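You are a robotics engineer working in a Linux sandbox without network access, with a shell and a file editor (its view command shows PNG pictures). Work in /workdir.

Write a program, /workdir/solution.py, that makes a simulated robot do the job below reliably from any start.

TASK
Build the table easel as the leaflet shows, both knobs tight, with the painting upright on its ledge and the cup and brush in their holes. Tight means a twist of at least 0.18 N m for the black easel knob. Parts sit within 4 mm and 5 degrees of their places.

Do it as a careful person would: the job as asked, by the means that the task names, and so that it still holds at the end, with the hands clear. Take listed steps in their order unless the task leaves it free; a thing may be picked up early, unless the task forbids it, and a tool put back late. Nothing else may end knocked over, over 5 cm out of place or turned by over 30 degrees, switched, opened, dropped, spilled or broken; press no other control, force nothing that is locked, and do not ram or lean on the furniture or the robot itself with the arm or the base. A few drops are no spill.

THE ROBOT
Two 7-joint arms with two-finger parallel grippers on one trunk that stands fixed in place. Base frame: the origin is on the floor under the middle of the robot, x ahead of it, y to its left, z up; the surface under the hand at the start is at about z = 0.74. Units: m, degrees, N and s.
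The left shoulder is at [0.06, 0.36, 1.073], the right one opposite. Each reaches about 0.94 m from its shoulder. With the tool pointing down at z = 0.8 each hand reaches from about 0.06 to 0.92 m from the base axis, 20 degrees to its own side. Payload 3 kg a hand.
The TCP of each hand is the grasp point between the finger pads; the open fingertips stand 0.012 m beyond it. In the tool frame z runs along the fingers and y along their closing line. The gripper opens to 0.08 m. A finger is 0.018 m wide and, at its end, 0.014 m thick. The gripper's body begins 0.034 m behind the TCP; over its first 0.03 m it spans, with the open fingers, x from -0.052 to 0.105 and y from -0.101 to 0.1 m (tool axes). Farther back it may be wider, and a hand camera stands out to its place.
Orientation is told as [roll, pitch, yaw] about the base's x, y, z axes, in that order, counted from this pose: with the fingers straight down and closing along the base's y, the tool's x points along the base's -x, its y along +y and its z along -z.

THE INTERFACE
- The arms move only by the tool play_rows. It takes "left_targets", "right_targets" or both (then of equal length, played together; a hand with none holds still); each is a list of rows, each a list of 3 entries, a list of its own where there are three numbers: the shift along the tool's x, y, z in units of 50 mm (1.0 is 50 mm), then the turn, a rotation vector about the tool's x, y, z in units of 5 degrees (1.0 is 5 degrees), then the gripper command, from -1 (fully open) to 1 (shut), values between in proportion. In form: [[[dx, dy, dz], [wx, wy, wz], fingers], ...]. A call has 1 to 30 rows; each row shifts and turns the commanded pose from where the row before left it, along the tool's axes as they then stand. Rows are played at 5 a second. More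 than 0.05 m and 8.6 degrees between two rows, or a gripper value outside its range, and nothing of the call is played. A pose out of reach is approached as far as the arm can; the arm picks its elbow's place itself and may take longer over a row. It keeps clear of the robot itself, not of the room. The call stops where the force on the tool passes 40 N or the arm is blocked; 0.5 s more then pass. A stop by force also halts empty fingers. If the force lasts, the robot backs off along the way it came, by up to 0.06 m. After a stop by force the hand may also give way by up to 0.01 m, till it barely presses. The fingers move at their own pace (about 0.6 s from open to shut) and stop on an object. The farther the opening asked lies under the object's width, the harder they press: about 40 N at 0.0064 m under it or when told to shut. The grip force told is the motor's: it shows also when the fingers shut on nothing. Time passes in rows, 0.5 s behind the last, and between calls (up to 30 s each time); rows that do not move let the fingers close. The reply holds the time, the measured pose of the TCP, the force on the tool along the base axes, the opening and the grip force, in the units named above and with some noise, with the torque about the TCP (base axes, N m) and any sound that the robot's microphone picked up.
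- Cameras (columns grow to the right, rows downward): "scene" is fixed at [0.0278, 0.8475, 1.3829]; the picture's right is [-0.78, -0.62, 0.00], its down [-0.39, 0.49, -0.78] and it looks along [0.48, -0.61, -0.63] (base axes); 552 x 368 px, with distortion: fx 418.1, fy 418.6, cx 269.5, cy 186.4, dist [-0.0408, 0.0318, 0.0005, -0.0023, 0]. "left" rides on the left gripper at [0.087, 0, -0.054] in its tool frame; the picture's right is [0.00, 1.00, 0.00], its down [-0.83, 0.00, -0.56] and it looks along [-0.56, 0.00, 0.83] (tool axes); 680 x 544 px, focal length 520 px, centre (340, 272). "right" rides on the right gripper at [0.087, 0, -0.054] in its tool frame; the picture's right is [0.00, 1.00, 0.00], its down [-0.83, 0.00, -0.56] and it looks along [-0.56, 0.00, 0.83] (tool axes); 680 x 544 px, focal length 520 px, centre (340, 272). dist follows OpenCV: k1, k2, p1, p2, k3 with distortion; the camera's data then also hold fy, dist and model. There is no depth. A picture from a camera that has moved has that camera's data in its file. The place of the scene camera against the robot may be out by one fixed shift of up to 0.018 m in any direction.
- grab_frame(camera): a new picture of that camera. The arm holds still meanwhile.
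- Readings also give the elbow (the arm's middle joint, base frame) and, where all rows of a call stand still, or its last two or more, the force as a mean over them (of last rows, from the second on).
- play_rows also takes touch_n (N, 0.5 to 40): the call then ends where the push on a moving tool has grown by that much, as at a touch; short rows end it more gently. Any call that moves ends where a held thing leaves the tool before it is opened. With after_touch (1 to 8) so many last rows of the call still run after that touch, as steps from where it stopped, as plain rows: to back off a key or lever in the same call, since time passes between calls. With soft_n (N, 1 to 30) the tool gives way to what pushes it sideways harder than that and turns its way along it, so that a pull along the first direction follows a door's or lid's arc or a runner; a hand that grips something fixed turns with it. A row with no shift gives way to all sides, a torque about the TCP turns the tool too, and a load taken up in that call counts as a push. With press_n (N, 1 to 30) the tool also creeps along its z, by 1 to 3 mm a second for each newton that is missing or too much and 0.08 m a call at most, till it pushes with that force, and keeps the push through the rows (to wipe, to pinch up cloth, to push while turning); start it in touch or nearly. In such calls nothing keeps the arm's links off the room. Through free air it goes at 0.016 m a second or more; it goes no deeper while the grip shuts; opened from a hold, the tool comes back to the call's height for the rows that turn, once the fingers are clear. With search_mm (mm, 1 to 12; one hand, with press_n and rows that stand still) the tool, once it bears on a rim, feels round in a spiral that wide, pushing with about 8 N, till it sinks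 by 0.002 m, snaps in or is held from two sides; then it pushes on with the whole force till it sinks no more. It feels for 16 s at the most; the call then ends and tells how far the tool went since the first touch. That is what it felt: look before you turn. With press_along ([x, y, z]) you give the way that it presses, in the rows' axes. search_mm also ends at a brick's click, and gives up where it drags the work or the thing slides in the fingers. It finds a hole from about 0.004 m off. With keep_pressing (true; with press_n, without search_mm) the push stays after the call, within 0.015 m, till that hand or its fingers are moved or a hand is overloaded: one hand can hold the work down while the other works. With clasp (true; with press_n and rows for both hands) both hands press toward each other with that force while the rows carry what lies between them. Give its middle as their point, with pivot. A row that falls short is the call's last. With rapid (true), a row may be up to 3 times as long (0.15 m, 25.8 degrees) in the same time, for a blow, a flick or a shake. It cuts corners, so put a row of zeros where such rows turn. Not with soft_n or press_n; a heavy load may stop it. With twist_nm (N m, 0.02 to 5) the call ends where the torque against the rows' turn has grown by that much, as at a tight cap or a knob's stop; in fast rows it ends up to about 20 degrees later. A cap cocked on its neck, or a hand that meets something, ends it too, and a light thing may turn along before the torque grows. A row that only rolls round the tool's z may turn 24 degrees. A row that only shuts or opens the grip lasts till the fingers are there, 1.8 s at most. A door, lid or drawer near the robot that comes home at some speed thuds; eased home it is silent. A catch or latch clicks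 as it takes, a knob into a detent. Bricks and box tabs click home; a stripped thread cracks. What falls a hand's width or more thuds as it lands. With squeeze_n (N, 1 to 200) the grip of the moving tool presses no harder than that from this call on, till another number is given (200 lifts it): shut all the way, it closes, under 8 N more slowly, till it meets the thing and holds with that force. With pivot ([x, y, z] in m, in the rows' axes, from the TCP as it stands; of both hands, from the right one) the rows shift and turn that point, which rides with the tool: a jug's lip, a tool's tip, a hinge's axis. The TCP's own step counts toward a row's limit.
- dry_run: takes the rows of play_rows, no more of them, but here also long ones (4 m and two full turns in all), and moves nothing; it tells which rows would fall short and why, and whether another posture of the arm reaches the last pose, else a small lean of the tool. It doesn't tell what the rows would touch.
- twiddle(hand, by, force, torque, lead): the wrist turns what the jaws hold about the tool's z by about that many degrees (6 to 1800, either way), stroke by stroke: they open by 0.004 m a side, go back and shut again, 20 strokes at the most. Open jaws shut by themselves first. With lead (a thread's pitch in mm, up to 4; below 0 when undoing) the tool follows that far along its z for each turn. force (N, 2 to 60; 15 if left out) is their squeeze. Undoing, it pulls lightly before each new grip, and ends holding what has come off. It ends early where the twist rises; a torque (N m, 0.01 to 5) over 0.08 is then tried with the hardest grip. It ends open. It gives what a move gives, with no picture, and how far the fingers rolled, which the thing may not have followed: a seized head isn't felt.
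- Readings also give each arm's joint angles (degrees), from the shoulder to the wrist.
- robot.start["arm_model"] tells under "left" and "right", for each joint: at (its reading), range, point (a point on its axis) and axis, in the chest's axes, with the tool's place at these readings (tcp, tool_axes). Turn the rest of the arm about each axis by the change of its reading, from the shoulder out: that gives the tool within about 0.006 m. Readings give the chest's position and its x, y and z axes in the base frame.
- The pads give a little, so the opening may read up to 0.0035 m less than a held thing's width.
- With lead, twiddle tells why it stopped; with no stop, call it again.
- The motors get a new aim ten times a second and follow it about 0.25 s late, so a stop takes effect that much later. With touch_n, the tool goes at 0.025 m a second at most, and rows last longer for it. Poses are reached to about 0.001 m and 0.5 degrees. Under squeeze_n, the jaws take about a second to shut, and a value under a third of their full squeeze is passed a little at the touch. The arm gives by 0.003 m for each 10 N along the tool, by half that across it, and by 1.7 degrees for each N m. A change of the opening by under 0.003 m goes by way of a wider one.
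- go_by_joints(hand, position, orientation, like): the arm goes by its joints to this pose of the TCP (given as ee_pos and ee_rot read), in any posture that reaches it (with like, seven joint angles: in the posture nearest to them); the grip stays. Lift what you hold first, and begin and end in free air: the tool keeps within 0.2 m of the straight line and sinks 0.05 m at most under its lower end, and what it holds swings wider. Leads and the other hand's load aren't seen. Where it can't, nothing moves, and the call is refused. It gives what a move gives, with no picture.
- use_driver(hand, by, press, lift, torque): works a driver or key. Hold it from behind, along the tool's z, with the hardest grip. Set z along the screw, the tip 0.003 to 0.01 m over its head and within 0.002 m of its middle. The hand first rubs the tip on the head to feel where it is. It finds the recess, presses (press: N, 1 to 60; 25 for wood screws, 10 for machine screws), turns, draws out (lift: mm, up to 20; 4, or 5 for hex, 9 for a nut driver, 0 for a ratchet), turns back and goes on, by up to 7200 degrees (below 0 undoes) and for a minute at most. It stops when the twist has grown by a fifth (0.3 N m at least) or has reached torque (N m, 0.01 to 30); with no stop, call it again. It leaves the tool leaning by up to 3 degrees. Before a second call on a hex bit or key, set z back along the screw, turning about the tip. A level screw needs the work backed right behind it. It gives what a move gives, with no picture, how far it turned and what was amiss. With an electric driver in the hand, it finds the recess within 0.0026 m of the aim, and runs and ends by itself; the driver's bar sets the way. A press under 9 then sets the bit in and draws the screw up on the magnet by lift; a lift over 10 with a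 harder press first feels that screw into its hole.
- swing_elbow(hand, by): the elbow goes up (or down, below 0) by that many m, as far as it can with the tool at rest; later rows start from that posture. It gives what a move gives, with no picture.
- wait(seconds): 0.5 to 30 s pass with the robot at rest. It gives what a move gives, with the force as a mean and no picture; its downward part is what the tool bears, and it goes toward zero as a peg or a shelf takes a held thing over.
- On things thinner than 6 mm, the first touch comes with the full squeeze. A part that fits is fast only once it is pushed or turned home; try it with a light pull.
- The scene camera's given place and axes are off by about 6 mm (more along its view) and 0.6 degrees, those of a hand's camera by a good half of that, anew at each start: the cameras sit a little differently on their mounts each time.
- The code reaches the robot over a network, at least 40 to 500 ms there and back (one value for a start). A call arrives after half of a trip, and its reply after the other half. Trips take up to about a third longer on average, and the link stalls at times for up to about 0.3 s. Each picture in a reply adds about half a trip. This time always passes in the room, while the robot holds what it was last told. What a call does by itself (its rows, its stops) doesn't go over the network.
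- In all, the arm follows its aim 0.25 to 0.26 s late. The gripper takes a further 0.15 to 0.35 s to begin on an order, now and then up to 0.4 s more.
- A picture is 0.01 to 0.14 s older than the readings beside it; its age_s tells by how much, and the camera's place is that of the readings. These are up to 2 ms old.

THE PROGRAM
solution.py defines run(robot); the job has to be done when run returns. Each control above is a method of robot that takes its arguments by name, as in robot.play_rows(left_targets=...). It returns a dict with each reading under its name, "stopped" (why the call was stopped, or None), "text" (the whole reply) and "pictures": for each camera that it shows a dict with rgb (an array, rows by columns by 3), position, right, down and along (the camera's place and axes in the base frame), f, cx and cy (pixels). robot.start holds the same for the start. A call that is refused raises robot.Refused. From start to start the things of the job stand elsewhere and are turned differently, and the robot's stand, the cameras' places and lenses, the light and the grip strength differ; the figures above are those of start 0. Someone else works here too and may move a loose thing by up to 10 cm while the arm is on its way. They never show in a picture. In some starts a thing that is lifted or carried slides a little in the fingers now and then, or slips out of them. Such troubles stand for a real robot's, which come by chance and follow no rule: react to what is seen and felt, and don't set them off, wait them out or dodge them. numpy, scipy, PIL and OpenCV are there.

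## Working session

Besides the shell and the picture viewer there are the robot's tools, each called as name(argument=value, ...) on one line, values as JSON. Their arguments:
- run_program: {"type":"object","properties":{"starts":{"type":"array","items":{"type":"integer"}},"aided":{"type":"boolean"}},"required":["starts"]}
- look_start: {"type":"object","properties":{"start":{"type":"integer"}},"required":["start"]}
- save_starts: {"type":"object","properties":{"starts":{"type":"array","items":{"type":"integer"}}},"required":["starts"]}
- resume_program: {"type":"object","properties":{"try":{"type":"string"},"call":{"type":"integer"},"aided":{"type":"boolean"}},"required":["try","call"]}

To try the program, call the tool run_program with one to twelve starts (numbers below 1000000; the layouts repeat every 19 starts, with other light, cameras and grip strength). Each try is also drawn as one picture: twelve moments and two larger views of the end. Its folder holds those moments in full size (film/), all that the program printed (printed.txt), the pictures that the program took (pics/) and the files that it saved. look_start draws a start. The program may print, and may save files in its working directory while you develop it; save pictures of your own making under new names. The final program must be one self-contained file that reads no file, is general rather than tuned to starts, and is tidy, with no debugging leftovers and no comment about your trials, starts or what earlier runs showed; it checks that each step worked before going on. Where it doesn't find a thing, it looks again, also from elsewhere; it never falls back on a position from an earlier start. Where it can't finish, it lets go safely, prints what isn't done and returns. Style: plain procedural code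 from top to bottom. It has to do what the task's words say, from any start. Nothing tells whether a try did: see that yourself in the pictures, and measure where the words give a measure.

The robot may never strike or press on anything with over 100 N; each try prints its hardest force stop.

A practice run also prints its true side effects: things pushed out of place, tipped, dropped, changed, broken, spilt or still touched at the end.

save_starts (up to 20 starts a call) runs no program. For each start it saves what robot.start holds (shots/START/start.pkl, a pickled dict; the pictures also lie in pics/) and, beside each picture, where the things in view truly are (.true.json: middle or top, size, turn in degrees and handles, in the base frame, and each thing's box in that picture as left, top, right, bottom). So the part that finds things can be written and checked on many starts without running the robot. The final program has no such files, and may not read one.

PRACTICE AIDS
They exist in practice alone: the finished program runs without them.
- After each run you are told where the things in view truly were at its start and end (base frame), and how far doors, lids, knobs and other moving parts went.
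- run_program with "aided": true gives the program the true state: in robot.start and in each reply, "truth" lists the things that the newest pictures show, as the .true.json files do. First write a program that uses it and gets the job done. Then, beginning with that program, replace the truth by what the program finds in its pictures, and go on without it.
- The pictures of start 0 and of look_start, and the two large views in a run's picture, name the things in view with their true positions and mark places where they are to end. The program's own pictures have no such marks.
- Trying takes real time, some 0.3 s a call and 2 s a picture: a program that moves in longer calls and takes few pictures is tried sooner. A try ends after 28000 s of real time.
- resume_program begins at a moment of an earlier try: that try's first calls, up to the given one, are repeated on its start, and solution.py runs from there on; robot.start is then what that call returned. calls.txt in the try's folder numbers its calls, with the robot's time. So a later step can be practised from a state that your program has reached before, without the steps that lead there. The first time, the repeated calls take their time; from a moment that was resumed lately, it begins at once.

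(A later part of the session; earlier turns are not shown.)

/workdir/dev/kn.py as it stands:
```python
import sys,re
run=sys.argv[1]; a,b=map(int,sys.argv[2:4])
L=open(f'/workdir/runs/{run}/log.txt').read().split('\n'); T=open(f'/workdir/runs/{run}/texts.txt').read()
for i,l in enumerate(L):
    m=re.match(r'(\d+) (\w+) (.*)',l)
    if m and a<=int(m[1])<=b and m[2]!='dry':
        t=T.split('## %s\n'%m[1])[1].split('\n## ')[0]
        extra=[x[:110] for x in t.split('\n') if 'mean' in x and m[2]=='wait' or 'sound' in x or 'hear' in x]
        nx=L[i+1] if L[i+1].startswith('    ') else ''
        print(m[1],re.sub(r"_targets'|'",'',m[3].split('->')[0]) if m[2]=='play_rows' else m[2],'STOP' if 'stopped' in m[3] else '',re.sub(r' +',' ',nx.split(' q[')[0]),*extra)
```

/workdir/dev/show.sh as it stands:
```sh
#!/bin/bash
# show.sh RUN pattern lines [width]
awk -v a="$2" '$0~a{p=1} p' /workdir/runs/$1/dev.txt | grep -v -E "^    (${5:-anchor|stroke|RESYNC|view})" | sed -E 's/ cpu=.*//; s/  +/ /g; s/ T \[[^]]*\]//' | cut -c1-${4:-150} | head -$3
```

```bash
cd /workdir/runs && for i in 39 43 44 45 46 48; do echo "=== $i"; grep -A4 -B3 -E "slipped" 045_start$i/dev.txt | grep -E "pick|slipped|find|trouble" | cut -c1-200; grep -A1 "left the tool" 045_start$i/log.txt | cut -c1-170; done
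```

```text
=== 39
    pick upright 2 width 23.5 [ 0.18  0.49 -0.26  0.08  0.69 -0.06] dz 0.0 0.0
upright right: the upright slipped out of the fingers
== call 100 trouble t=171 cpu=32 real=213 rss=238
    find upright 2 0.85 [515.1  556.13 762.23 -88.11 -89.5  -96.39] [([0.624, 0.606, 0.762], 9.0, 90), ([0.623, 0.547, 0.762], 80.0, 90)]
    pick ledge width 5.5 [-0.06 -0.17 -0.45 -0.09  0.22 -0.2 ] dz 0.0 0.0
ledge placed: the ledge slipped out of the fingers
== call 574 trouble t=944 cpu=89 real=785 rss=267
    find ledge 0.77 [612.59 448.44 751.83  -0.67  -0.04 168.36] [([0.615, 0.46, 0.769], 168.0, 0)]
    pick ledge width 5.4 [-0.31 -0.34  0.06  0.11 -0.24 -0.11] dz 0.0 0.0
ledge placed: the ledge slipped out of the fingers
== call 611 trouble t=999 cpu=99 real=823 rss=267
    find ledge 0.75 [615.32 469.33 752.13  -0.85   0.03 163.46] [([0.618, 0.48, 0.769], 163.0, 0)]
100 play_rows {'left_targets': 13} -> stopped in row 7 (left hand): the held thing left the tool; the commanded pose is now the measured one
    left [596.3 385.5 839.6] [0.4, 0.5, -39.2] F[-1.7, -0.8, 0.8] T[0.11, -0.01, 0.03] w0.0 g32 q[-7.3, 20.7, 4.3, 129.8, -4.2, 29.8, -38.9]
--
574 play_rows {'left_targets': 27} -> stopped in row 12 (left hand): the held thing left the tool; the commanded pose is now the measured one
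    left [ 606.9  428.9 1016. ] [-0.1, 0.5, -41.1] F[-0.2, -0.2, -0.2] T[-0.02, -0.04, 0.01] w0.1 g32 q[-8.6, 4.3, 1.5, 121.7, -0.4, 54.5, -47.9]
--
611 play_rows {'left_targets': 26} -> stopped in row 10 (left hand): the held thing left the tool; the commanded pose is now the measured one
    left [ 611.7  443.7 1013.8] [1.1, -0.1, -34.1] F[-0.4, -0.5, 1.0] T[0.07, 0.03, 0.01] w0.1 g32 q[-0.4, 4.9, -8.2, 121.5, 0.0, 52.8, -42.8]
=== 43
    pick ledge width 5.5 [ 0.14  0.65 -0.22  0.12  0.21  0.31] dz 0.0 0.0
ledge placed: the ledge slipped out of the fingers
== call 517 trouble t=1009 cpu=91 real=802 rss=272
    find ledge 0.76 [473.16 261.62 765.53  -1.12   0.84  90.03] [([0.485, 0.261, 0.782], 90.0, 1)]
    pick slat 1 width 5.4 [ 0.28 -0.34 -0.18  0.15  0.04 -0.24] dz 0.0 0.0
slat low: the slat slipped out of the fingers
== call 618 trouble t=1191 cpu=114 real=962 rss=272
    find slat 1 0.72 [ 532.33 -116.51  746.35    0.06   -0.03   90.04] [([0.532, -0.117, 0.765], -90.0, 0), ([0.576, -0.115, 0.765], -90.0, 0), ([0.621, -0.115, 0.765], -90.0, 0)]
517 play_rows {'left_targets': 25} -> stopped in row 19 (left hand): the held thing left the tool; the commanded pose is now the measured one
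    left [ 540.3  248.7 1015. ] [-0.3, 0.3, -96.7] F[-0.1, -0.6, -0.5] T[0.05, 0.01, 0.03] w0.0 g20 q[-13.4, -5.8, 26.2, 133.4, 3.0, 52.1, -85.9]
--
618 play_rows {'right_targets': 6} -> stopped in row 6 (right hand): the held thing left the tool; the commanded pose is now the measured one
    right [ 531.7 -129.3  822.7] [-0.4, 19.5, 90.3] F[0.2, 0.7, -0.5] T[-0.01, 0.01, 0.01] w0.0 g20 q[-5.0, 30.5, 35.6, 122.1, -45.6, 52.4, -27.4]
=== 44
    pick upright 1 width 23.7 [-0.09  0.14  0.32  0.32 -0.14  0.44] dz 0.6 1.5
upright right: the upright slipped out of the fingers
== call 134 trouble t=250 cpu=53 real=291 rss=240
    find upright 1 0.83 [ 737.31  345.08  751.31   92.07  -88.19 -175.15] [([0.513, 0.217, 0.854], -87.0, 0), ([0.723, 0.453, 0.75], 97.0, 90)]
    pick brace 2 width 9.7 [-0.46 -0.37  0.02 -0.2   0.26  0.36] dz 0.0 0.0
brace left: the brace slipped out of the fingers
== call 212 trouble t=384 cpu=76 real=412 rss=249
    find brace 2 0.55 [ 455.43  323.25  745.88  176.84   87.22 -113.27] [([0.163, 0.066, 0.051], -166.0, 90), ([0.505, -0.275, 0.77], -90.0, 0)]
=== 45
    pick slat 3 width 5.3 [ 0.19  0.54  1.09 -0.1  -0.26 -0.23] dz 0.0 0.0
slat middle: the slat slipped out of the fingers
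== call 846 trouble t=1585 cpu=166 real=1211 rss=262
    find slat 3 0.68 [666.84 102.56 750.8  101.91   5.01  97.04] [([0.638, 0.136, 0.842], -84.0, 1), ([0.636, 0.142, 0.91], -85.0, 23), ([0.671, -0.117, 0.765], -90.0, 0)]
846 play_rows {'right_targets': 6} -> stopped in row 6 (right hand): the held thing left the tool; the commanded pose is now the measured one
    right [ 670.  -192.9  821.8] [0.2, 12.0, -89.7] F[-0.6, -0.5, -0.2] T[0.02, 0.0, 0.02] w0.0 g25 q[1.1, 34.9, 13.0, 110.6, 8.0, 32.9, 94.8]
=== 46
knob right: the knob slipped out of the fingers
== call 1054 trouble t=1783 cpu=137 real=1519 rss=270
    find knob 2 0.36 [575.37 -55.5  742.47  -5.35 -10.77   0.51] [([0.575, 0.238, 0.969], -101.0, 0)]
1054 play_rows {'left_targets': 1} -> stopped in row 1 (left hand): the held thing left the tool; the commanded pose is now the measured one
    left [576.5 236.3 989. ] [-0.5, -2.2, -64.7] F[0.3, -0.1, 0.2] T[0.0, 0.02, 0.0] w0.2 g27 q[22.0, 2.6, -9.1, 128.7, 3.3, 47.9, -54.0]
=== 48
    pick peg 1 width 12.8 [-0.13  0.56 -0.85 -0.1   0.13 -0.22] dz -0.6 2.75
peg right: the peg slipped out of the fingers
== call 459 trouble t=825 cpu=76 real=672 rss=250
    find peg 1 0.76 [ 423.93 -177.09  753.51    9.37   89.93  -79.98] [([0.423, -0.174, 0.753], -179.0, 90), ([0.407, 0.127, 0.802], -1.0, 93)]
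```

```bash
cd /workdir/dev && ./show.sh 045_start45 "done peg left" 100 175 | cut -c1-175
```

```text
== call 477 done peg left t=922
 look_at peg 2 0.84 [ 0.15 1.39 0.91 -0.01 -0.87 1.75]
 plan 4.7 peg 2 right [ 8.7 0. -12. 0. -90. 0. ] relay drop 0
 last look 0.80 [0.52 0.5 0.03]
 pick peg 2 width 12.4 [ 0.11 0.32 0.25 0.21 0.14 -0.24] dz -0.4 3.75
 put_down peg 2 [ 0.05 2.58 0.4 -0.2 0.1 -0.34]
== call 503 relay peg right t=971
 look_at peg 2 0.95 [-1.86 -1.4 -0.43 -0. 0.37 -0.29]
 plan 2.2 peg 2 left [ 10. 0. -16.6 0. -70. 0. ] drop 0
 last look 0.97 [-0.15 0.43 -0.23]
 pick peg 2 width 12.6 [-0.37 0.14 -0.34 -0. -0.23 -0.27] dz 0.3 2.5
 ERR peg right [ 1.1 -0. -0.5] [ 1.7 -0.2 0.5]
 refit upright right 0.97 [-1.79 -0.52 -0. -0.33 0.63 1.12]
 load peg 2 0.92 [-0.36 -2.25 1.32 0.14 1.85 -0.32] 2 0 0 66
 ERR peg right [ 0.9 -1.4 -2.3] [ 0.8 -1.5 0.5]
 hop [0. 0.] [111.26 22.7 61.33 91.63 -60.04 -90.22] F [ 1.33 -0.74 -1. ] w12.6 
 slide [105.41 22.68 62.36 91.43 -60.06 -90.05] F [-0.08 -0.8 -0.9 ] w12.6 STOP
 slide [ 99.84 22.25 61.76 91.43 -60.06 -90.05] F [-0.06 0.41 -1.3 ] w12.6 
 home [ 93.84 22.56 61.06 91.43 -60.06 -90.05] F [ 0.63 0.24 -0.1 ] w12.6 
 pushed 5 [ 93.17 21.33 61.47 92.02 -60. -90.86] F [ 3.43 0.15 -0.9 ] w12.6 
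 TRUE peg right [-0.27 -0.89 0. ] yaw -88.0 tilt 93 base err [-0.23 -0.64 -0.21]
 seat 1.0 mm 2.3 deg 0.93 0.93 [-0.08 0.22 0.29 -2.04 1.05 -0.03]
== call 563 done peg right t=1076
 look_at ledge 0.93 [ 0.69 0.01 -0.41 -0.45 0.27 0.05]
 plan 1.8 ledge left [ 0. -43. 26.5 180. 0. 180. ] drop 0
 last look 0.88 [-0.31 -0.28 -0.31]
 pick ledge width 5.6 [ 0.24 0.74 0.03 -0.28 -0.15 -0.09] dz 0.0 0.0
 ERR ledge placed [-0.1 0.3 0.8] [-0.1 0.1 0.5] [ 0.8 -0.3 0.5]
 refit upright left 0.92 [ 0.6 0.95 -0. 0.35 -0.49 -0.98]
 refit upright right 0.96 [-1.56 -0.24 -0. -0.13 0.63 -0.23]
 load ledge 0.90 [ 0.09 -1.45 0.38 -0.18 -0.39 -0.22] 502 421 398 76
 ERR ledge placed [-0.4 -1.1 1.3] [ 0.3 -0.7 0.5] [ 1.1 -0.9 0.5]
 hop [0. 0.] [ -1.06 21.92 202.16 0.11 -2.55 -0.05] F [ 0.03 0.3 -1.2 ] w5.6 
 hop [0. 0.] [ -0.43 21.55 193.55 0.11 -2.25 -0.05] F [-0.29 0.13 -1.6 ] w5.6 
 slide [-0.99 21.53 71.59 -0.09 -0.15 -0.05] F [-0.08 0.21 -1.2 ] w5.6 
 home [-1.2 22.25 69.23 0.11 -0.15 0.05] F [ 0.1 -1.01 -2.1 ] w5.6 STOP
 TRUE ledge placed [-1.05 -0.34 -1. ] yaw 0.0 tilt 3 base err [ 0.37 -0.52 -0.43]
 seat 0.5 mm 0.2 deg 0.91 0.91 [-0.27 1.18 -0.26 -0.09 0.19 -0.13]
== call 617 done ledge placed t=1170
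 look_at slat 1 0.98 [ 0.88 -1.05 -0.06 -0.17 0.84 0.17]
 plan 3.5 slat 1 left [-15. 0. 39. 180. -20. 180.] drop 36
 last look 1.00 [-0.11 0.1 -0.12]
 pick slat 1 width 5.1 [ 0.18 0.38 0.06 0.28 0.17 -0.26] dz 0.0 0.0
 ERR slat low [-0.2 0.2 -0.4] [0.4 0.4 0.5] [ 1.2 -0.4 0.5]
 refit upright left 0.85 [ 0.63 0.64 -0. 0.3 -0.6 -0.2 ]
 refit upright right 0.96 [-1.32 -0.26 -0.01 -0.16 0.53 -0.35]
 load slat 1 0.93 [ 0.84 -1.98 -0.49 0.27 0.91 0.03] 186 187 173 48
 ERR slat low [-1. -1.4 -0.2] [ 0.3 -0.9 0.5] [ 1.3 -1. 0.5]
 hop [0. 0.] [ -0.63 21.81 201.76 0.03 -2.4 0.24] F [ 0.28 -0.23 -0.6 ] w5.1 
 hop [0. 0.] [ -0.71 21.92 194.06 0.03 -2.4 0.24] F [-0.63 -0.24 -0. ] w5.1 
 slide [ -1.32 21.54 123.13 -0.06 0. 0.17] F [-0.51 -0.05 -0. ] w5.1 
 home [ -1.23 21.49 118.92 0.03 0. 0.14] F [-0.33 -0.27 0.3 ] w5.1 
 TRUE slat low [-0.68 0.19 0.5 ] yaw -1.0 tilt 1 base err [ 0.88 -0.27 -0.4 ]
 seat 0.6 mm 0.6 deg 0.99 0.99 0.53 0.67 0.60 0.52 0.68 0.99 [ 0.39 0.97 0.52 0.61 -0.06 -0.17]
== call 680 done slat low t=1270
 look_at slat 2 0.96 [-0.02 -0.61 0.57 -0.23 -0.65 0.33]
 plan 4.3 slat 2 right [-77. 0. 38. 180. 12. 180.] relay drop 0
 last look 0.99 [ 0.44 -0.03 -0.32]
 pick slat 2 width 5.3 [-0.38 -0.26 0.09 0.13 0.07 0.09] dz 0.0 0.0
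 put_down slat 2 [-0.39 -0.32 -1.36 -0.08 -0.07 0.16]
== call 708 relay slat middle t=1324
 look_at slat 2 0.97 [-0.26 0.36 -0.23 -0.07 -0.59 -0.05]
 plan 0.3 slat 2 left [-15. 0. 39. 180. -20. 180.] drop 0
 last look 1.00 [-0.82 0.91 -1.08]
 pick slat 2 width 5.2 [ 0.61 -0.16 0.15 -0.09 0.42 -0.1 ] dz 0.0 0.0
 ERR slat middle [ 5.8 -0.1 14.6] [ 0.7 0.4 -0.5] [ 1.7 -0.1 0.5]
 refit upright left 0.84 [ 0.66 0.45 -0.01 0.3 -0.75 -0.13]
 refit upright right 0.95 [-1.06 -0.28 -0.01 -0.2 0.43 -0.24]
 slide 0 0 0.40
 slide 0 0 0.90
 load slat 2 0.90 [-4.78 -1.59 10.03 0.43 16.05 -0.01] 186 187 172 48
 ERR slat middle [ 0.8 -1.4 -0.1] [ 0.8 -1.1 -0.5] [ 1. -1. 0.5]
 hop [0. 0.] [ -1.55 21.11 202.08 -0. -2.36 0.09] F [ 0.95 -0.5 -0.3 ] w4.6 STOP
 hop [0. 0.] [ -1.78 21.59 194.19 -0.3 -2.36 0.11] F [-0.22 0.83 0.4 ] w4.6 
 slide [ -1.46 21.11 180.01 -0.09 0.14 0.09] F [0.82 0.12 1.4 ] w4.6 STOP
 slide [ -1.02 21.27 179.64 0.1 -0.26 0.08] F [ 0.01 -0.91 -0.1 ] w4.6 STOP
 slide [ -1.22 21.37 179.24 0.2 -0.26 0.07] F [0.42 0.16 0.8 ] w4.6 STOP
 home [ -1.22 21.37 179.24 0.2 -0.26 0.07] F [0.42 0.16 0.8 ] w4.6 STOP
 TRUE slat middle [-6.86 -1.17 29.5 ] yaw -1.0 tilt 23 base err [ 0.34 -0.13 -0.48]
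 seat 0.4 mm 2.1 deg 0.46 0.45 0.27 0.25 0.20 0.19 0.22 0.25 0.21 0.36 0.36 0.40 [ 0.2 0.36 0.37 -2.11 0.05 0.05]
 TRUE slat middle [-6.86 -1.17 29.5 ] yaw -1.0 tilt 23 base err [-0.83 0.01 -0.4 ]
 seat 1.1 mm 3.9 deg 0.47 0.47 0.26 0.25 0.27 0.26 0.26 0.26 0.32 0.34 0.38 0.45 [-0.29 0.08 0.69 -3.9 0.16 0.1 ]
slat middle: the slat is not where it was
== call 784 trouble t=1459
 find slat middle astray 0.55 [381.25 542.87 752.19 0.03 0.12 90.33] [([0.638, 0.136, 0.842], -84.0, 1), ([0.636, 0.142, 0.91], -85.0, 23), ([0.671, -0.115, 0.765], -90.0, 0)]
 look_at slat middle astray 0.59 [-3.84 6.06 -3.38 0.43 0.02 -0.25]
 plan 1.3 slat middle astray left [-15. 0. 39. 180. -20. 180.] drop 0
 last look 0.72 [-2.53 0.68 0.74]
 pick slat middle astray width 0.0 [-0.1 -0.2 0.23 -0.09 0.06 -0.05] dz 0.0 0.0
slat middle: the slat is not where it was
== call 814 trouble t=1524
 find slat middle astray 0.56 [585.84 265.48 760.18 84.4 -3.89 9.39] [([0.638, 0.136, 0.842], -84.0, 1), ([0.636, 0.142, 0.91], -85.0, 23), ([0.671, -0.115, 0.765], -90.0, 0)]
 look_at slat 3 1.00 [-0.15 -1.16 -0.16 -1.45 -0.43 0.2 ]
 plan 4.5 slat 3 right [ 77. 0. 38. 180. -12. 180.] relay drop 0
 last look 1.00 [-1.67 -1.13 -0.36]
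 pick slat 3 width 5.3 [ 0.19 0.54 1.09 -0.1 -0.26 -0.23] dz 0.0 0.0
slat middle: the slat slipped out of the fingers
== call 846 trouble t=1585
 find slat 3 0.68 [666.84 102.56 750.8 101.91 5.01 97.04] [([0.638, 0.136, 0.842], -84.0, 1), ([0.636, 0.142, 0.91], -85.0, 23), ([0.671, -0.117, 0.765], -90.0, 0)]
 look_at slat middle astray 0.53 [ 4.12 -12.16 -0.55 -13.75 -1.55 -2.64]
```

```bash
cd /workdir/dev && python3 kn.py 045_start44 204 213 | cut -c1-170; grep -A8 "^## 212" ../runs/045_start44/texts.txt | cut -c1-600 | head -12; ./show.sh 045_start44 "done upright right" 22 200;  ./show.sh 045_start46 "done knob left" 60 170 "view|anchor"; python3 kn.py 045_start46 1044 1055 | cut -c1-200
```

```text
204 grab_frame  
205 {left: 9, touch_n: 5}    left [ 509.3 -230.3 782.6] [0.1, 10.3, -0.3] F[0.8, -0.1, -0.3] T[0.01, 0.03, 0.01] w33.8 g0
206 {left: 7, touch_n: 3}    left [ 509.2 -229.3 778.3] [0.1, 10.3, -0.3] F[-1.3, 0.1, -0.7] T[0.04, 0.0, 0.02] w33.8 g0
207 {left: 1}    left [ 509.5 -230.4 777.5] [0.1, 10.3, -0.3] F[0.1, -0.1, 0.9] T[0.02, 0.0, 0.02] w33.8 g0
208 {left: 1}    left [ 510.2 -229.3 777.4] [0.1, 10.3, -0.3] F[1.3, -0.8, -0.1] T[0.01, 0.04, -0.01] w33.8 g0
209 {left: 1}    left [ 510.2 -229.6 777.6] [0.0, 10.2, -0.3] F[0.9, 0.0, 0.5] T[-0.02, -0.01, 0.01] w9.7 g24
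210 {left: 6}    left [ 510.6 -229. 818.3] [0.1, 10.3, -0.3] F[-0.5, -0.9, -0.4] T[-0.01, 0.04, 0.02] w9.7 g24
212 {left: 9}    left [320.6 27.3 791.6] [-0.3, 10.4, -60.5] F[-0.2, 0.1, 0.2] T[0.0, 0.04, 0.0] w0.0 g19 heard: thud, thud
213 {left: 1}    left [320.7 27.3 790.7] [-0.3, 10.4, -60.4] F[0.1, 0.4, 0.0] T[0.02, -0.02, 0.03] w9.8 g0
## 212
clock: 383.8
left_ee_pos: [0.3206, 0.0273, 0.7916]
left_ee_rot: [-0.3, 10.4, -60.5]
left_wrist_force: [-0.2, 0.1, 0.2]
left_wrist_torque: [0.0, 0.04, 0.0]
left_grip_width: 0.0
left_gripper_force: 18.8
left_joint angles: [44.5, 17.7, 6.8, 144.0, -7.1, 28.9, -2.8]
== call 192 done upright right t=355
 look_at brace 2 0.94 [-0.32 1.43 0.2 -0.18 0.01 0. ]
 plan 4.5 brace 2 left [ 0. 26. 17. 180. -10. -90.] relay drop 0
 last look 0.99 [ 0.14 0.12 -0.01]
 pick brace 2 width 9.7 [-0.46 -0.37 0.02 -0.2 0.26 0.36] dz 0.0 0.0
brace left: the brace slipped out of the fingers
== call 212 trouble t=384
 find brace 2 0.55 [ 455.43 323.25 745.88 176.84 87.22 -113.27] [([0.163, 0.066, 0.051], -166.0, 90), ([0.505, -0.275, 0.77], -90.0, 0)]
 look_at brace 1 0.93 [ 0.24 1.84 -0.52 -0.02 0.3 -0.22]
 plan 4.6 brace 1 left [ 0. 14. 24. 180. 0. -90.] relay drop 0
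 last look 0.98 [ 0.15 -0.52 0.43]
 pick brace 1 width 9.7 [ 0.12 -0.39 0.46 -0.09 -0.15 -0.03] dz 0.0 0.0
 put_down brace 1 [ 0.26 -0.13 1.45 0.19 -0.05 0.1 ]
== call 252 relay brace left t=459
 look_at brace 1 0.91 [-1.64 1.53 -0.23 0.09 -0.04 0.43]
 plan 2.6 brace 1 left [ 0. 33. 17. 180. 29. 90.] drop 0
 last look 0.98 [-0.95 -0.38 -0.43]
 pick brace 1 width 9.4 [-0.11 -0.23 -0.41 -0.13 0.06 -0.04] dz 0.0 0.0
 ERR brace left [0.1 1.1 1.4] [-0.5 1.4 -0. ]
 load brace 1 0.87 [ 0.22 0.6 1.23 -0.07 2.76 -0.13] 93 140 118 61
 ERR brace left [ 0.5 0.9 -0.4] [ 1. 0.7 -0. ]
 leans 4.3 2.0
== call 995 done knob left t=1675
 press_peg peg left right 2.3
 peg left -0.8 F [-1.24 -0.39 1.2 ] w0.0 STOP
 TRUE peg left [0.59 0.4 0. ] yaw 90.0 tilt 92 base err [ 0.43 -1.03 0.03]
== call 1002 pressed peg left t=1694
 press_peg peg right left 0.5
 peg left 2.5 F [ 0.93 -0.88 -0.8 ] w0.1 STOP
 peg left -2.5 F [ 2.09 -0.18 0.4 ] w0.1 STOP
 TRUE peg right [1.34 0.6 0. ] yaw 99.0 tilt 92 base err [ 0.43 -1.03 0.03]
== call 1014 pressed peg right t=1726
 look_at knob 2 0.76 [0.48 1.41 1.7 6.06 0.11 0.07]
 plan 1.0 knob 2 left [ 0. 0. 18. 180. 0. 180.] drop 0
 last look 0.80 [-0.04 -0. 0.71]
 pick knob 2 width 27.0 [ 0.45 0.09 0.26 -0.08 0.2 -0.31] dz 0.0 2.5
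 load knob 2 0.27 0.75 [ 1.95 -0.18 5.81 0.1 2.28 -0. ]
 stud 0.65 [-0.12 0.04 -1.33 0.08 -0.55 -0.5 ]
 ERR knob right [0.1 1.6 1.3] [ 0.3 -0.4 -0.8]
 stud [0. 0.] [ 89.6 21.86 223.89 -0.42 0. -69.84] F [ 0.06 -0.41 0.5 ] w25.6 STOP
 turned [ 87.93 22.85 223.88 -0.62 -0.15 -174.25] F [-1.57 0.44 4.2 ] w25.6 
knob right: the knob slipped out of the fingers
== call 1054 trouble t=1783
 find knob 2 0.36 [575.37 -55.5 742.47 -5.35 -10.77 0.51] [([0.575, 0.238, 0.969], -101.0, 0)]
 RESYNC right 0.005193488936369283 0.22712679535013144
 RESYNC right 0.005060977460651255 0.46410323980669127
 find knob 2 0.40 [ 554.01 -125.83 758.26 90.26 -0.02 0.26] [([0.575, 0.238, 0.969], -101.0, 0)]
knob right: no knob is to be found
== call 1093 trouble t=1842
 RESYNC right 0.0059497634593571325 0.23218165524677203
 find knob 2 0.40 [ 531.2 -51.56 759.27 -175.45 -0.56 -0.09] [([0.575, 0.238, 0.969], -101.0, 0)]
 RESYNC right 0.006712674578735343 0.3740256085610223
 RESYNC right 0.005376581117368233 0.33070622191128235
 find knob 2 0.44 [ 536.35 -179.15 758.23 77.83 14.84 77.58] [([0.575, 0.238, 0.969], -101.0, 0)]
 look_at knob 2 0.33 [-2.64 0.42 2.02 -5.51 1.46 6.95]
knob right: the knob is not where it was
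== call 1140 trouble t=1933
 find knob 2 0.44 [527.43 15.31 755.1 84.42 0.07 168.05] [([0.575, 0.238, 0.969], -101.0, 0)]
 RESYNC left 0.007046985170979164 0.22360677504513013
 RESYNC left 0.006518888741802805 0.2260041943496328
 look_at knob 2 0.28 [1.6 1.36 1.15 1.95 0.03 0.63]
knob right: the knob is not where it was
== call 1161 trouble t=1977
 RESYNC right 0.0064536811201050285 0.2236067750451206
 RESYNC right 0.006083750000757626 0.40914830338285607
 find knob 2 0.48 [ 554.32 -141.47 753.37 105.11 0.72 179.81] [([0.575, 0.238, 0.969], -101.0, 0)]
 look_at knob 2 0.62 [ 0.49 -1.79 -2.83 -9.04 -0.02 0.55]
knob right: no grip suits the knob
== call 1184 trouble t=2028
 RESYNC left 0.00559821400091139 0.19999999999999998
 RESYNC left 0.007351134195667962 0.1535989422057547
 look_at knob 2 0.56 [-0.61 -0.24 -0.22 -1.08 -0. 0.47]
knob right: no grip suits the knob
== call 1194 trouble t=2049
 look_at knob 2 0.67 [ 1.26 -0.14 0.04 -1.47 0.01 0.02]
knob right: no grip suits the knob
== call 1205 trouble t=2073
GAVE UP knob right
 press_peg peg left right 2.3
 peg left -1.4 F [-0.66 -0.64 -0.5 ] w0.0 STOP
 TRUE peg left [0.59 0.4 0. ] yaw 90.0 tilt 90 base err [ 0.43 -1.03 0.03]
== call 1220 pressed peg left t=2114
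1044 {left: 2}    left [578. 236.2 988.8] [-0.3, -2.3, -64.9] F[0.0, -0.3, -0.7] T[-0.03, 0.01, 0.02] w25.6 g35
1045 {left: 1}    left [577.4 235.4 988.3] [-0.2, -2.3, -64.9] F[0.3, -0.3, 1.5] T[-0.05, 0.0, -0.01] w25.6 g35
1046 {left: 11, touch_n: 2}  STOP  left [577.6 235.2 987.8] [-0.3, -2.3, -64.8] F[0.1, -0.4, 0.5] T[-0.01, 0.01, -0.02] w25.6 g35
1047 {left: 14, press_n: 3, press_along: [0.0420231487366528, 0.007526762366667469, 0.9990882857978732], soft_n: 1.5}    left [573.4 237. 987.8] [-0.5, -2.4, -169.2] F[-1.6, 0.3, 4.2] T[-0.01, 0.04, 0
1048 {left: 4}    left [573.6 236.7 990.7] [-0.6, -2.4, -169.1] F[-0.5, 0.2, 0.8] T[-0.01, 0.0, 0.01] w25.6 g35
1049 wait   left_mean force: [-0.03, 0.0, -0.22] right_mean force: [-0.31, 0.06, 0.07]
1050 {left: 3}    left [573. 237.4 993.7] [-0.6, -2.4, -169.1] F[0.0, -0.3, 0.3] T[-0.01, -0.01, 0.01] w25.6 g35
1051 {left: 13}    left [575.9 236.8 993.3] [-0.5, -2.1, -65.2] F[-0.5, 0.3, -0.2] T[-0.02, 0.0, -0.02] w25.6 g35
1052 {left: 1}    left [576.7 237.9 987.4] [-0.5, -2.2, -64.8] F[-0.3, 1.0, 1.3] T[0.01, 0.01, -0.04] w25.6 g35
1053 {left: 1}    left [577.2 237.2 987.6] [-0.5, -2.2, -64.8] F[-1.8, 0.1, -1.2] T[-0.01, 0.02, 0.0] w25.6 g35
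1054 {left: 1}  STOP  left [576.5 236.3 989. ] [-0.5, -2.2, -64.7] F[0.3, -0.1, 0.2] T[0.0, 0.02, 0.0] w0.2 g27
1055 {right: 1}    right [ 339.5 -679. 1200.3] [0.1, -0.1, 0.1] F[0.7, 0.0, 0.1] T[-0.01, -0.01, -0.03] w10.2 g0
```

```bash
cd /workdir/dev && ./show.sh 045_start44 "load ledge" 40 170 "view"; python3 kn.py 045_start44 572 584 | cut -c1-200; ./show.sh 045_start48 "done slat low" 62 170
```

```text
 load ledge 0.94 [-1.53 1.21 3.21 3.67 -0.01 -0.07] 421 499 384 77
 ERR ledge placed [0.9 0.7 1.2] [0.3 1. 0.5] [1.2 0.3 0.5]
 hop [0. 0.] [ -1.56 21.79 204.3 -0.15 -2.31 -0.44] F [-0.51 -0.28 -1.5 ] w5.5 STOP
 hop [0. 0.] [ -0.1 22.12 195.36 0.05 -2.41 -0.45] F [-0. -0.1 0.5] w5.5 
 slide [ -0.41 22.82 193.55 -0.25 0.09 -0.24] F [0.91 0.26 0.3 ] w5.5 STOP
 slide [ -0.82 21.54 192.95 -0.25 -0.01 -0.24] F [ 0.02 0.5 -0.5 ] w5.5 STOP
 slide [ -0.53 21.43 192.75 -0.25 -0.01 -0.24] F [-0.4 -0.08 0.4 ] w5.5 STOP
 home [ -0.53 21.43 192.75 -0.25 -0.01 -0.24] F [-0.4 -0.08 0.4 ] w5.5 STOP
ledge placed: the left hand was stopped on its way
== call 579 trouble t=960
 watch 0.38 114
ledge placed: the base is not where it was
== call 587 trouble t=977
 find base 0.36 [496.48 131.06 740.44 0.01 0. -87.66] [([0.495, 0.131, 0.753], -87.0, 0)]
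 RESYNC right 0.005752390807307737 0.4357093860108207
 find base 0.44 [496.39 130.27 740.2 -0.02 0.03 -87.45] [([0.495, 0.131, 0.753], -87.0, 0)]
 watch 0.39 126
ledge placed: the base is not where it was
== call 632 trouble t=1046
 find base 0.38 [496.65 130.8 740.33 0.02 -0.01 -87.5 ] [([0.495, 0.131, 0.753], -87.0, 0)]
 find base 0.45 [496.67 130.25 739.86 -0.01 0.02 -87.59] [([0.495, 0.131, 0.753], -87.0, 0)]
 watch 0.38 138
ledge placed: the base is not where it was
== call 677 trouble t=1116
 find base 0.35 [496.85 131.24 740.27 0.03 0. -87.53] [([0.495, 0.131, 0.753], -87.0, 0)]
 find base 0.45 [496.64 130.04 740.18 -0.01 0.01 -87.51] [([0.495, 0.131, 0.753], -87.0, 0)]
 watch 0.38 150
ledge placed: the base is not where it was
== call 722 trouble t=1185
Not done: ledge placed, slat low, slat middle, slat high, rail placed, knob left, peg left, peg right, knob right, painting placed, brush placed, cup placed, brace right
572 {left: 1}    left [473.4 131.3 963.8] [3.2, 0.2, -87.5] F[-1.1, -0.1, 0.5] T[-0.05, 0.06, -0.03] w5.5 g24
573 {left: 30, touch_n: 4}  STOP  left [472.9 131.1 963. ] [3.2, 0.2, -87.5] F[0.5, 0.0, -0.5] T[-0.02, -0.05, 0.0] w5.5 g24
574 {left: 30, touch_n: 4}  STOP  left [472.8 130.8 962.8] [3.2, 0.2, -87.5] F[-0.1, 0.4, 0.4] T[-0.01, 0.0, -0.04] w5.5 g24
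575 {left: 1}    left [472.6 130.9 961.8] [3.2, 0.2, -87.5] F[-0.3, 0.3, -0.1] T[-0.02, 0.01, 0.04] w9.0 g0
576 {left: 1}    left [472.6 130.9 961.9] [3.2, 0.2, -87.5] F[0.2, -0.4, -0.7] T[-0.01, -0.05, 0.0] w17.9 g0
577 {left: 3}    left [473.3 131.3 984.7] [3.2, 0.2, -87.5] F[-0.2, 0.0, -0.3] T[0.03, 0.0, 0.03] w17.9 g0
579 {left: 3}  STOP  left [526. 164.6 980.7] [1.9, 4.5, -96.3] F[0.3, -1.4, 1.4] T[0.04, -0.03, -0.03] w18.0 g0
580 {left: 1}    left [526. 165.4 980.9] [1.9, 4.3, -96.2] F[0.5, 0.1, -0.9] T[0.01, 0.03, 0.02] w27.6 g0
581 {right: 1}    right [ 337.4 -683.6 1196.9] [0.3, -0.3, -0.1] F[-0.8, 0.0, 0.5] T[-0.03, -0.01, -0.02] w80.0 g0
583 {left: 17}    left [ 338.8 682.2 1199.6] [-0.6, 0.1, 0.2] F[0.4, 0.4, -1.1] T[0.03, 0.02, 0.01] w27.6 g0
584 go_by_joints   left [ 340.4 680.2 1200.1] [0.0, -0.1, 0.0] F[0.7, -0.4, -0.4] T[-0.03, 0.02, -0.03] w27.6 g0
== call 778 done slat low t=1327
 look_at slat 3 0.96 [ 1.15 -0.86 0.02 -0.19 0.93 0.21]
 plan 3.7 slat 3 right [ 71. 0. 36. 180. -20. 180.] relay drop 0
 last look 1.00 [-0.35 -0.51 -0.04]
 pick slat 3 width 5.1 [ 0.44 -0.16 -0.6 0.01 0.04 0.19] dz 0.0 0.0
 put_down slat 3 [0.41 1.34 0.59 0.08 0.16 0.39]
== call 803 relay slat middle t=1379
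 look_at slat 3 0.99 [-0.55 -0.33 -0.16 -0.32 0.36 -0.31]
 plan 0.3 slat 3 left [-15. 0. 39. 180. -20. 180.] drop 0
 last look 1.00 [-0.09 -1.4 1.55]
slat middle: the slat is not where it was
== call 818 trouble t=1414
 find slat 3 0.78 [558.31 -12.65 740.98 -0.32 -0.03 89.55] [([0.413, 0.031, 0.842], -86.0, 0), ([0.526, -0.215, 0.765], -90.0, 0), ([0.558, -0.011, 0.759], -90.0, 0)]
 look_at slat 3 0.99 [ 1.35 -0.43 -1.16 -0.06 0.32 -0.01]
 plan 0.3 slat 3 left [-15. 0. 39. 180. -20. 180.] drop 0
 last look 1.00 [-0.06 -0.6 0.88]
 pick slat 3 width 4.7 [-0.59 1.93 -7.17 -0.49 -0.61 -0.03] dz 3.0 0.0
 ERR slat middle [3.3 0.5 9.3] [ 0.9 -0. 0.5] [4. 1.6 0.5]
 refit upright left 0.83 [-1.17 -0.58 0.01 0.27 0.15 -0.3 ]
 refit upright right 0.97 [-2.14 0.42 0. -0.36 0.22 -0.17]
 load slat 3 0.85 [-2.74 -0.29 7.22 0.16 1.15 0.33] 190 208 155 44
 ERR slat middle [ 3.4 -0.6 1.1] [ 0.5 -0.7 0.5] [ 2.8 -0.4 0.5]
 hop [0. 0.] [ 0.84 19.91 202.48 -0.04 -2.13 0. ] F [-0.21 -0.09 -0.5 ] w4.7 
 hop [0. 0.] [ 0.19 20.23 193.57 0.06 -2.43 -0.03] F [-0.58 0.34 0.3 ] w4.7 
 slide [ 1.13 19.23 124.75 0.23 -0.23 0.01] F [-0.02 -0.3 -0.1 ] w4.7 
 home [ 1.24 20.73 122.82 0.23 -0.13 0.01] F [-0.01 -0.2 1.9 ] w4.7 STOP
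 TRUE slat middle [-1.84 0.13 0.5 ] yaw 1.0 tilt 1 base err [0.02 2.18 0.25]
 seat 3.0 mm 1.3 deg 0.95 0.96 [ 0.39 -1.13 0.9 1.22 -0.05 0.09]
== call 899 done slat middle t=1550
 look_at slat 2 0.95 [-0.22 -0.76 -0.65 0.38 0.63 0.12]
 plan 3.8 slat 2 right [-71. 0. 36. 180. -20. 0.] relay drop 0
slat high: the right hand was stopped on its way
== call 912 trouble t=1585
 look_at slat 2 0.96 [ 0.35 -0.17 -1.04 -0.42 -0.17 -0.03]
 plan 3.8 slat 2 right [ 77. 0. 38. 180. -12. 180.] relay drop 0
 last look 1.00 [-0.47 0.57 0.26]
 pick slat 2 width 5.3 [-0.01 -0.06 0.08 -0.04 0.15 0.08] dz 0.0 0.0
 put_down slat 2 [ 0.57 -1.19 1.58 -0.2 0.15 0.09]
== call 945 relay slat high t=1644
 look_at slat 2 1.00 [ 0.09 -0.26 0.04 -0.29 0.3 -0.11]
 plan 0.0 slat 2 left [-15. 0. 33. 180. 0. 0.] drop 0
 last look 1.00 [-0.14 1.74 1.51]
 pick slat 2 width 5.8 [ 0.68 -0.42 0.11 -0.41 -0.2 -0.07] dz 0.0 0.0
 ERR slat high [0.1 0.1 0.3] [-1. 1.3 0.5] [-1.7 1.1 -0.5]
 refit upright left 0.92 [-1.22 -0.59 0.01 0.47 -0.35 -0.31]
 refit upright right 0.93 [-1.47 -0.16 0. -0.76 -0.44 0.52]
 load slat 2 0.83 [-0.4 -1.39 -1.6 -0.43 0.15 0.09] 185 202 115 52
 ERR slat high [ 0. -1.1 1.7] [0.4 0.3 0.5] [ 1.3 -0.2 -0.5]
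 hop [0. 0.] [ -0.09 20.1 201.79 0.25 2.34 179.86] F [ 0.59 -0.23 0.1 ] w5.8 
 hop [0. 0.] [ 1.06 19.14 195.18 0.25 2.34 179.86] F [ 0.4 0.08 -0.1 ] w5.8 
 slide [ 0.32 19.92 163.31 -0.14 0.04 179.97] F [-0.08 0.4 -0.5 ] w5.8 
 home [ 0.78 20.99 161.81 -0.14 0.04 179.97] F [ 0.09 -0.21 1.2 ] w5.8 STOP
 TRUE slat high [2.2 0.92 0.5 ] yaw 0.0 tilt 1 base err [1.63 1.86 0.19]
 seat 2.7 mm 1.0 deg 0.86 0.87 [ 0.07 1.94 -0.43 -0.5 0.81 0.25]
== call 1012 done slat high t=1750
 look_at rail 0.99 [ 1.15 -0.24 -0.43 -0.47 0.86 -0.1 ]
 plan 0.0 rail left [-20. 0. 15. 180. 0. 0.] drop 0
 last look 1.00 [ 0.57 -0.88 0.35]
 pick rail width 27.1 [ 1.03 -0. 0.33 0.04 0.08 0.05] dz 0.2 3.25
 ERR rail placed [ 0.2 0.3 -0.1] [-0.4 0.7 0.5] [ 0.6 0.5 -0.5]
 refit upright left 0.92 [-1.22 -0.6 0.01 0.47 -0.44 -0.62]
 refit upright right 0.95 [-1.05 -0.44 0.01 -0.97 -0.73 0.14]
```

```bash
cd /workdir/dev && python3 kn.py 045_start48 809 818 | cut -c1-170; python3 kn.py 045_start48 838 852 | cut -c1-170;  python3 kn.py 045_start48 902 913 | cut -c1-170; for n in 817 912; do grep -A30 "^## $n$" ../runs/045_start48/texts.txt | awk '/^## /{c++} c<2' | grep -v -E "chest|clock|^left_g|^right_g" | cut -c1-400; done
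```

```text
810 {left: 17}    left [483.8 -6.4 918.9] [-0.1, -5.8, -0.1] F[-0.1, -0.1, 0.2] T[-0.01, 0.0, 0.02] w18.6 g0
811 grab_frame  
812 {left: 1}    left [483.9 -6.3 918.4] [-0.1, -5.8, -0.2] F[-0.5, 0.2, 0.4] T[0.03, 0.02, -0.01] w30.2 g0
814 {left: 16}    left [559.8 4.3 817.9] [0.0, 19.6, -90.4] F[-0.1, -0.2, 0.1] T[0.04, 0.0, -0.02] w30.2 g0
815 {left: 1}    left [559. 3.4 818.6] [0.1, 19.5, -90.4] F[0.6, -0.8, 0.5] T[0.0, -0.01, -0.01] w30.2 g0
816 grab_frame  
817 {left: 9, touch_n: 5}  STOP  left [562.7 -2.4 797. ] [0.9, 18.6, -89.8] F[-0.5, 0.3, 0.4] T[0.03, -0.01, 0.02] w30.2 g0
818 {left: 7}    left [563.3 -2.5 847.4] [0.8, 18.7, -89.9] F[1.0, 0.2, -0.4] T[-0.03, 0.02, 0.0] w30.2 g0
838 {left: 16}    left [483.8 -12.5 916.5] [-0.1, -5.9, 0.0] F[-0.9, 0.2, -0.8] T[0.03, 0.01, 0.0] w40.2 g0
839 grab_frame  
840 {left: 1}    left [483.8 -12.3 916.5] [-0.1, -5.8, -0.1] F[-0.3, 0.7, 0.3] T[0.0, 0.01, 0.0] w30.8 g0
842 {left: 16}    left [558.7 2.8 818. ] [0.3, 20.1, -90.4] F[-0.4, 0.2, 0.6] T[0.04, 0.01, 0.03] w30.8 g0
843 {left: 1}    left [558.7 2.7 819.5] [0.4, 19.9, -90.4] F[1.0, 0.1, -0.2] T[0.01, 0.02, 0.01] w30.8 g0
844 {left: 1}    left [558.3 4.2 819.1] [0.4, 19.9, -90.4] F[-0.4, -0.5, -0.5] T[-0.01, -0.01, -0.02] w30.8 g0
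845 grab_frame  
846 {left: 9, touch_n: 5}    left [560.2 3.6 790.3] [0.8, 19.4, -90.2] F[0.6, 0.4, -0.3] T[0.01, -0.01, 0.03] w30.8 g0
847 {left: 17, touch_n: 3}  STOP  left [561.9 -1.1 788.4] [1.1, 18.9, -90.1] F[-0.2, 0.1, -0.2] T[0.04, -0.01, -0.01] w30.8 g0
848 {left: 2}    left [561.7 0.1 788.1] [1.0, 19.0, -90.2] F[-0.2, -0.3, 0.0] T[0.0, 0.0, -0.03] w30.8 g0
849 {left: 2}  STOP  left [562.2 -0.8 787.8] [1.2, 18.9, -90.2] F[-0.4, 0.3, 0.0] T[0.03, 0.01, -0.01] w30.8 g0
850 {left: 2}    left [560.9 0.7 788.5] [0.9, 19.0, -90.4] F[-0.5, 0.6, -0.2] T[-0.03, 0.0, -0.03] w30.8 g0
851 {left: 2}  STOP  left [560.6 0.4 787.9] [0.9, 19.1, -89.8] F[0.0, 0.6, -0.5] T[-0.04, 0.0, 0.03] w30.8 g0
852 {left: 2}    left [560.9 1.3 788.1] [0.8, 19.0, -90.4] F[-0.4, 0.2, 0.4] T[0.02, 0.0, -0.01] w30.8 g0
902 go_by_joints   left [ 340.5 679.8 1200. ] [0.0, 0.1, -0.1] F[0.0, 0.3, -0.6] T[-0.01, 0.01, 0.0] w18.6 g0
904 {right: 30}    right [ 540.8 -122.9 964. ] [29.4, 5.0, -159.4] F[0.3, -1.1, -0.1] T[0.0, -0.01, 0.01] w39.8 g0
905 {right: 1}    right [ 543.8 -120. 917.1] [29.4, 5.1, -159.5] F[0.7, -0.4, 0.4] T[0.0, 0.0, -0.02] w39.8 g0
906 grab_frame  
908 {right: 29}    right [ 528.6 -119.7 913.7] [-29.8, 5.3, -32.4] F[-0.4, -1.0, 0.3] T[-0.01, 0.0, -0.03] w39.8 g0
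909 grab_frame  
910 {right: 1}    right [ 528.6 -119.8 913.8] [-29.8, 5.4, -32.3] F[0.8, 0.9, -0.3] T[-0.02, -0.01, 0.01] w29.2 g0
912 {right: 17}  STOP  right [ 525.8 -143.7 826.2] [0.1, 20.7, 90.3] F[0.4, 0.4, 1.1] T[0.01, 0.0, -0.01] w29.2 g0
913 {right: 1}    right [ 525.5 -143.6 826.2] [0.2, 20.8, 90.3] F[0.3, -0.5, -0.4] T[0.01, 0.0, 0.0] w39.4 g0
## 817
left_ee_pos: [0.5627, -0.0024, 0.797]
left_ee_rot: [0.9, 18.6, -89.8]
left_wrist_force: [-0.5, 0.3, 0.4]
left_wrist_torque: [0.03, -0.01, 0.02]
left_joint angles: [41.1, 40.5, -2.2, 100.4, -17.2, 51.8, -38.5]
left_elbow: [0.2595, 0.1856, 1.2634]
right_ee_pos: [0.3386, -0.6748, 1.1994]
right_ee_rot: [0.0, -0.1, -0.3]
right_wrist_force: [0.1, -0.2, 0.1]
right_wrist_torque: [0.01, -0.03, -0.02]
right_joint angles: [-32.2, -26.1, -13.3, 125.6, -5.8, 79.9, -42.9]
right_elbow: [-0.0071, -0.3427, 1.3909]
left joints allow a turn about the tool's z of: [190.0, -200.0]
the left forearm leant on something, up to 44 N
hardest press of base, trunk or arm so far: 44 N
stops so far: 2, the hardest at 40 N
stopped in row 9 (left hand): the arm was blocked (forearm on something outside); the commanded pose is now the measured one
## 912
left_ee_pos: [0.3403, 0.6798, 1.2002]
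left_ee_rot: [0.1, 0.1, -0.1]
left_wrist_force: [0.0, -0.6, 0.0]
left_wrist_torque: [0.01, -0.01, 0.0]
left_joint angles: [-22.6, -26.5, -21.1, 124.5, -9.4, 80.5, -40.2]
left_elbow: [-0.0176, 0.3628, 1.3902]
right_ee_pos: [0.5258, -0.1437, 0.8262]
right_ee_rot: [0.1, 20.7, 90.3]
right_wrist_force: [0.4, 0.4, 1.1]
right_wrist_torque: [0.01, 0.0, -0.01]
right_joint angles: [61.2, 26.9, -31.5, 127.0, -6.1, 40.8, -54.2]
right_elbow: [0.1979, -0.1996, 1.3224]
right joints allow a turn about the tool's z of: [210.0, -170.0]
the right forearm leant on something, up to 19 N
hardest press of base, trunk or arm so far: 46 N
stops so far: 6, the hardest at 40 N
stopped in row 17 (right hand): the arm was blocked (forearm on something outside); the commanded pose is now the measured one
```

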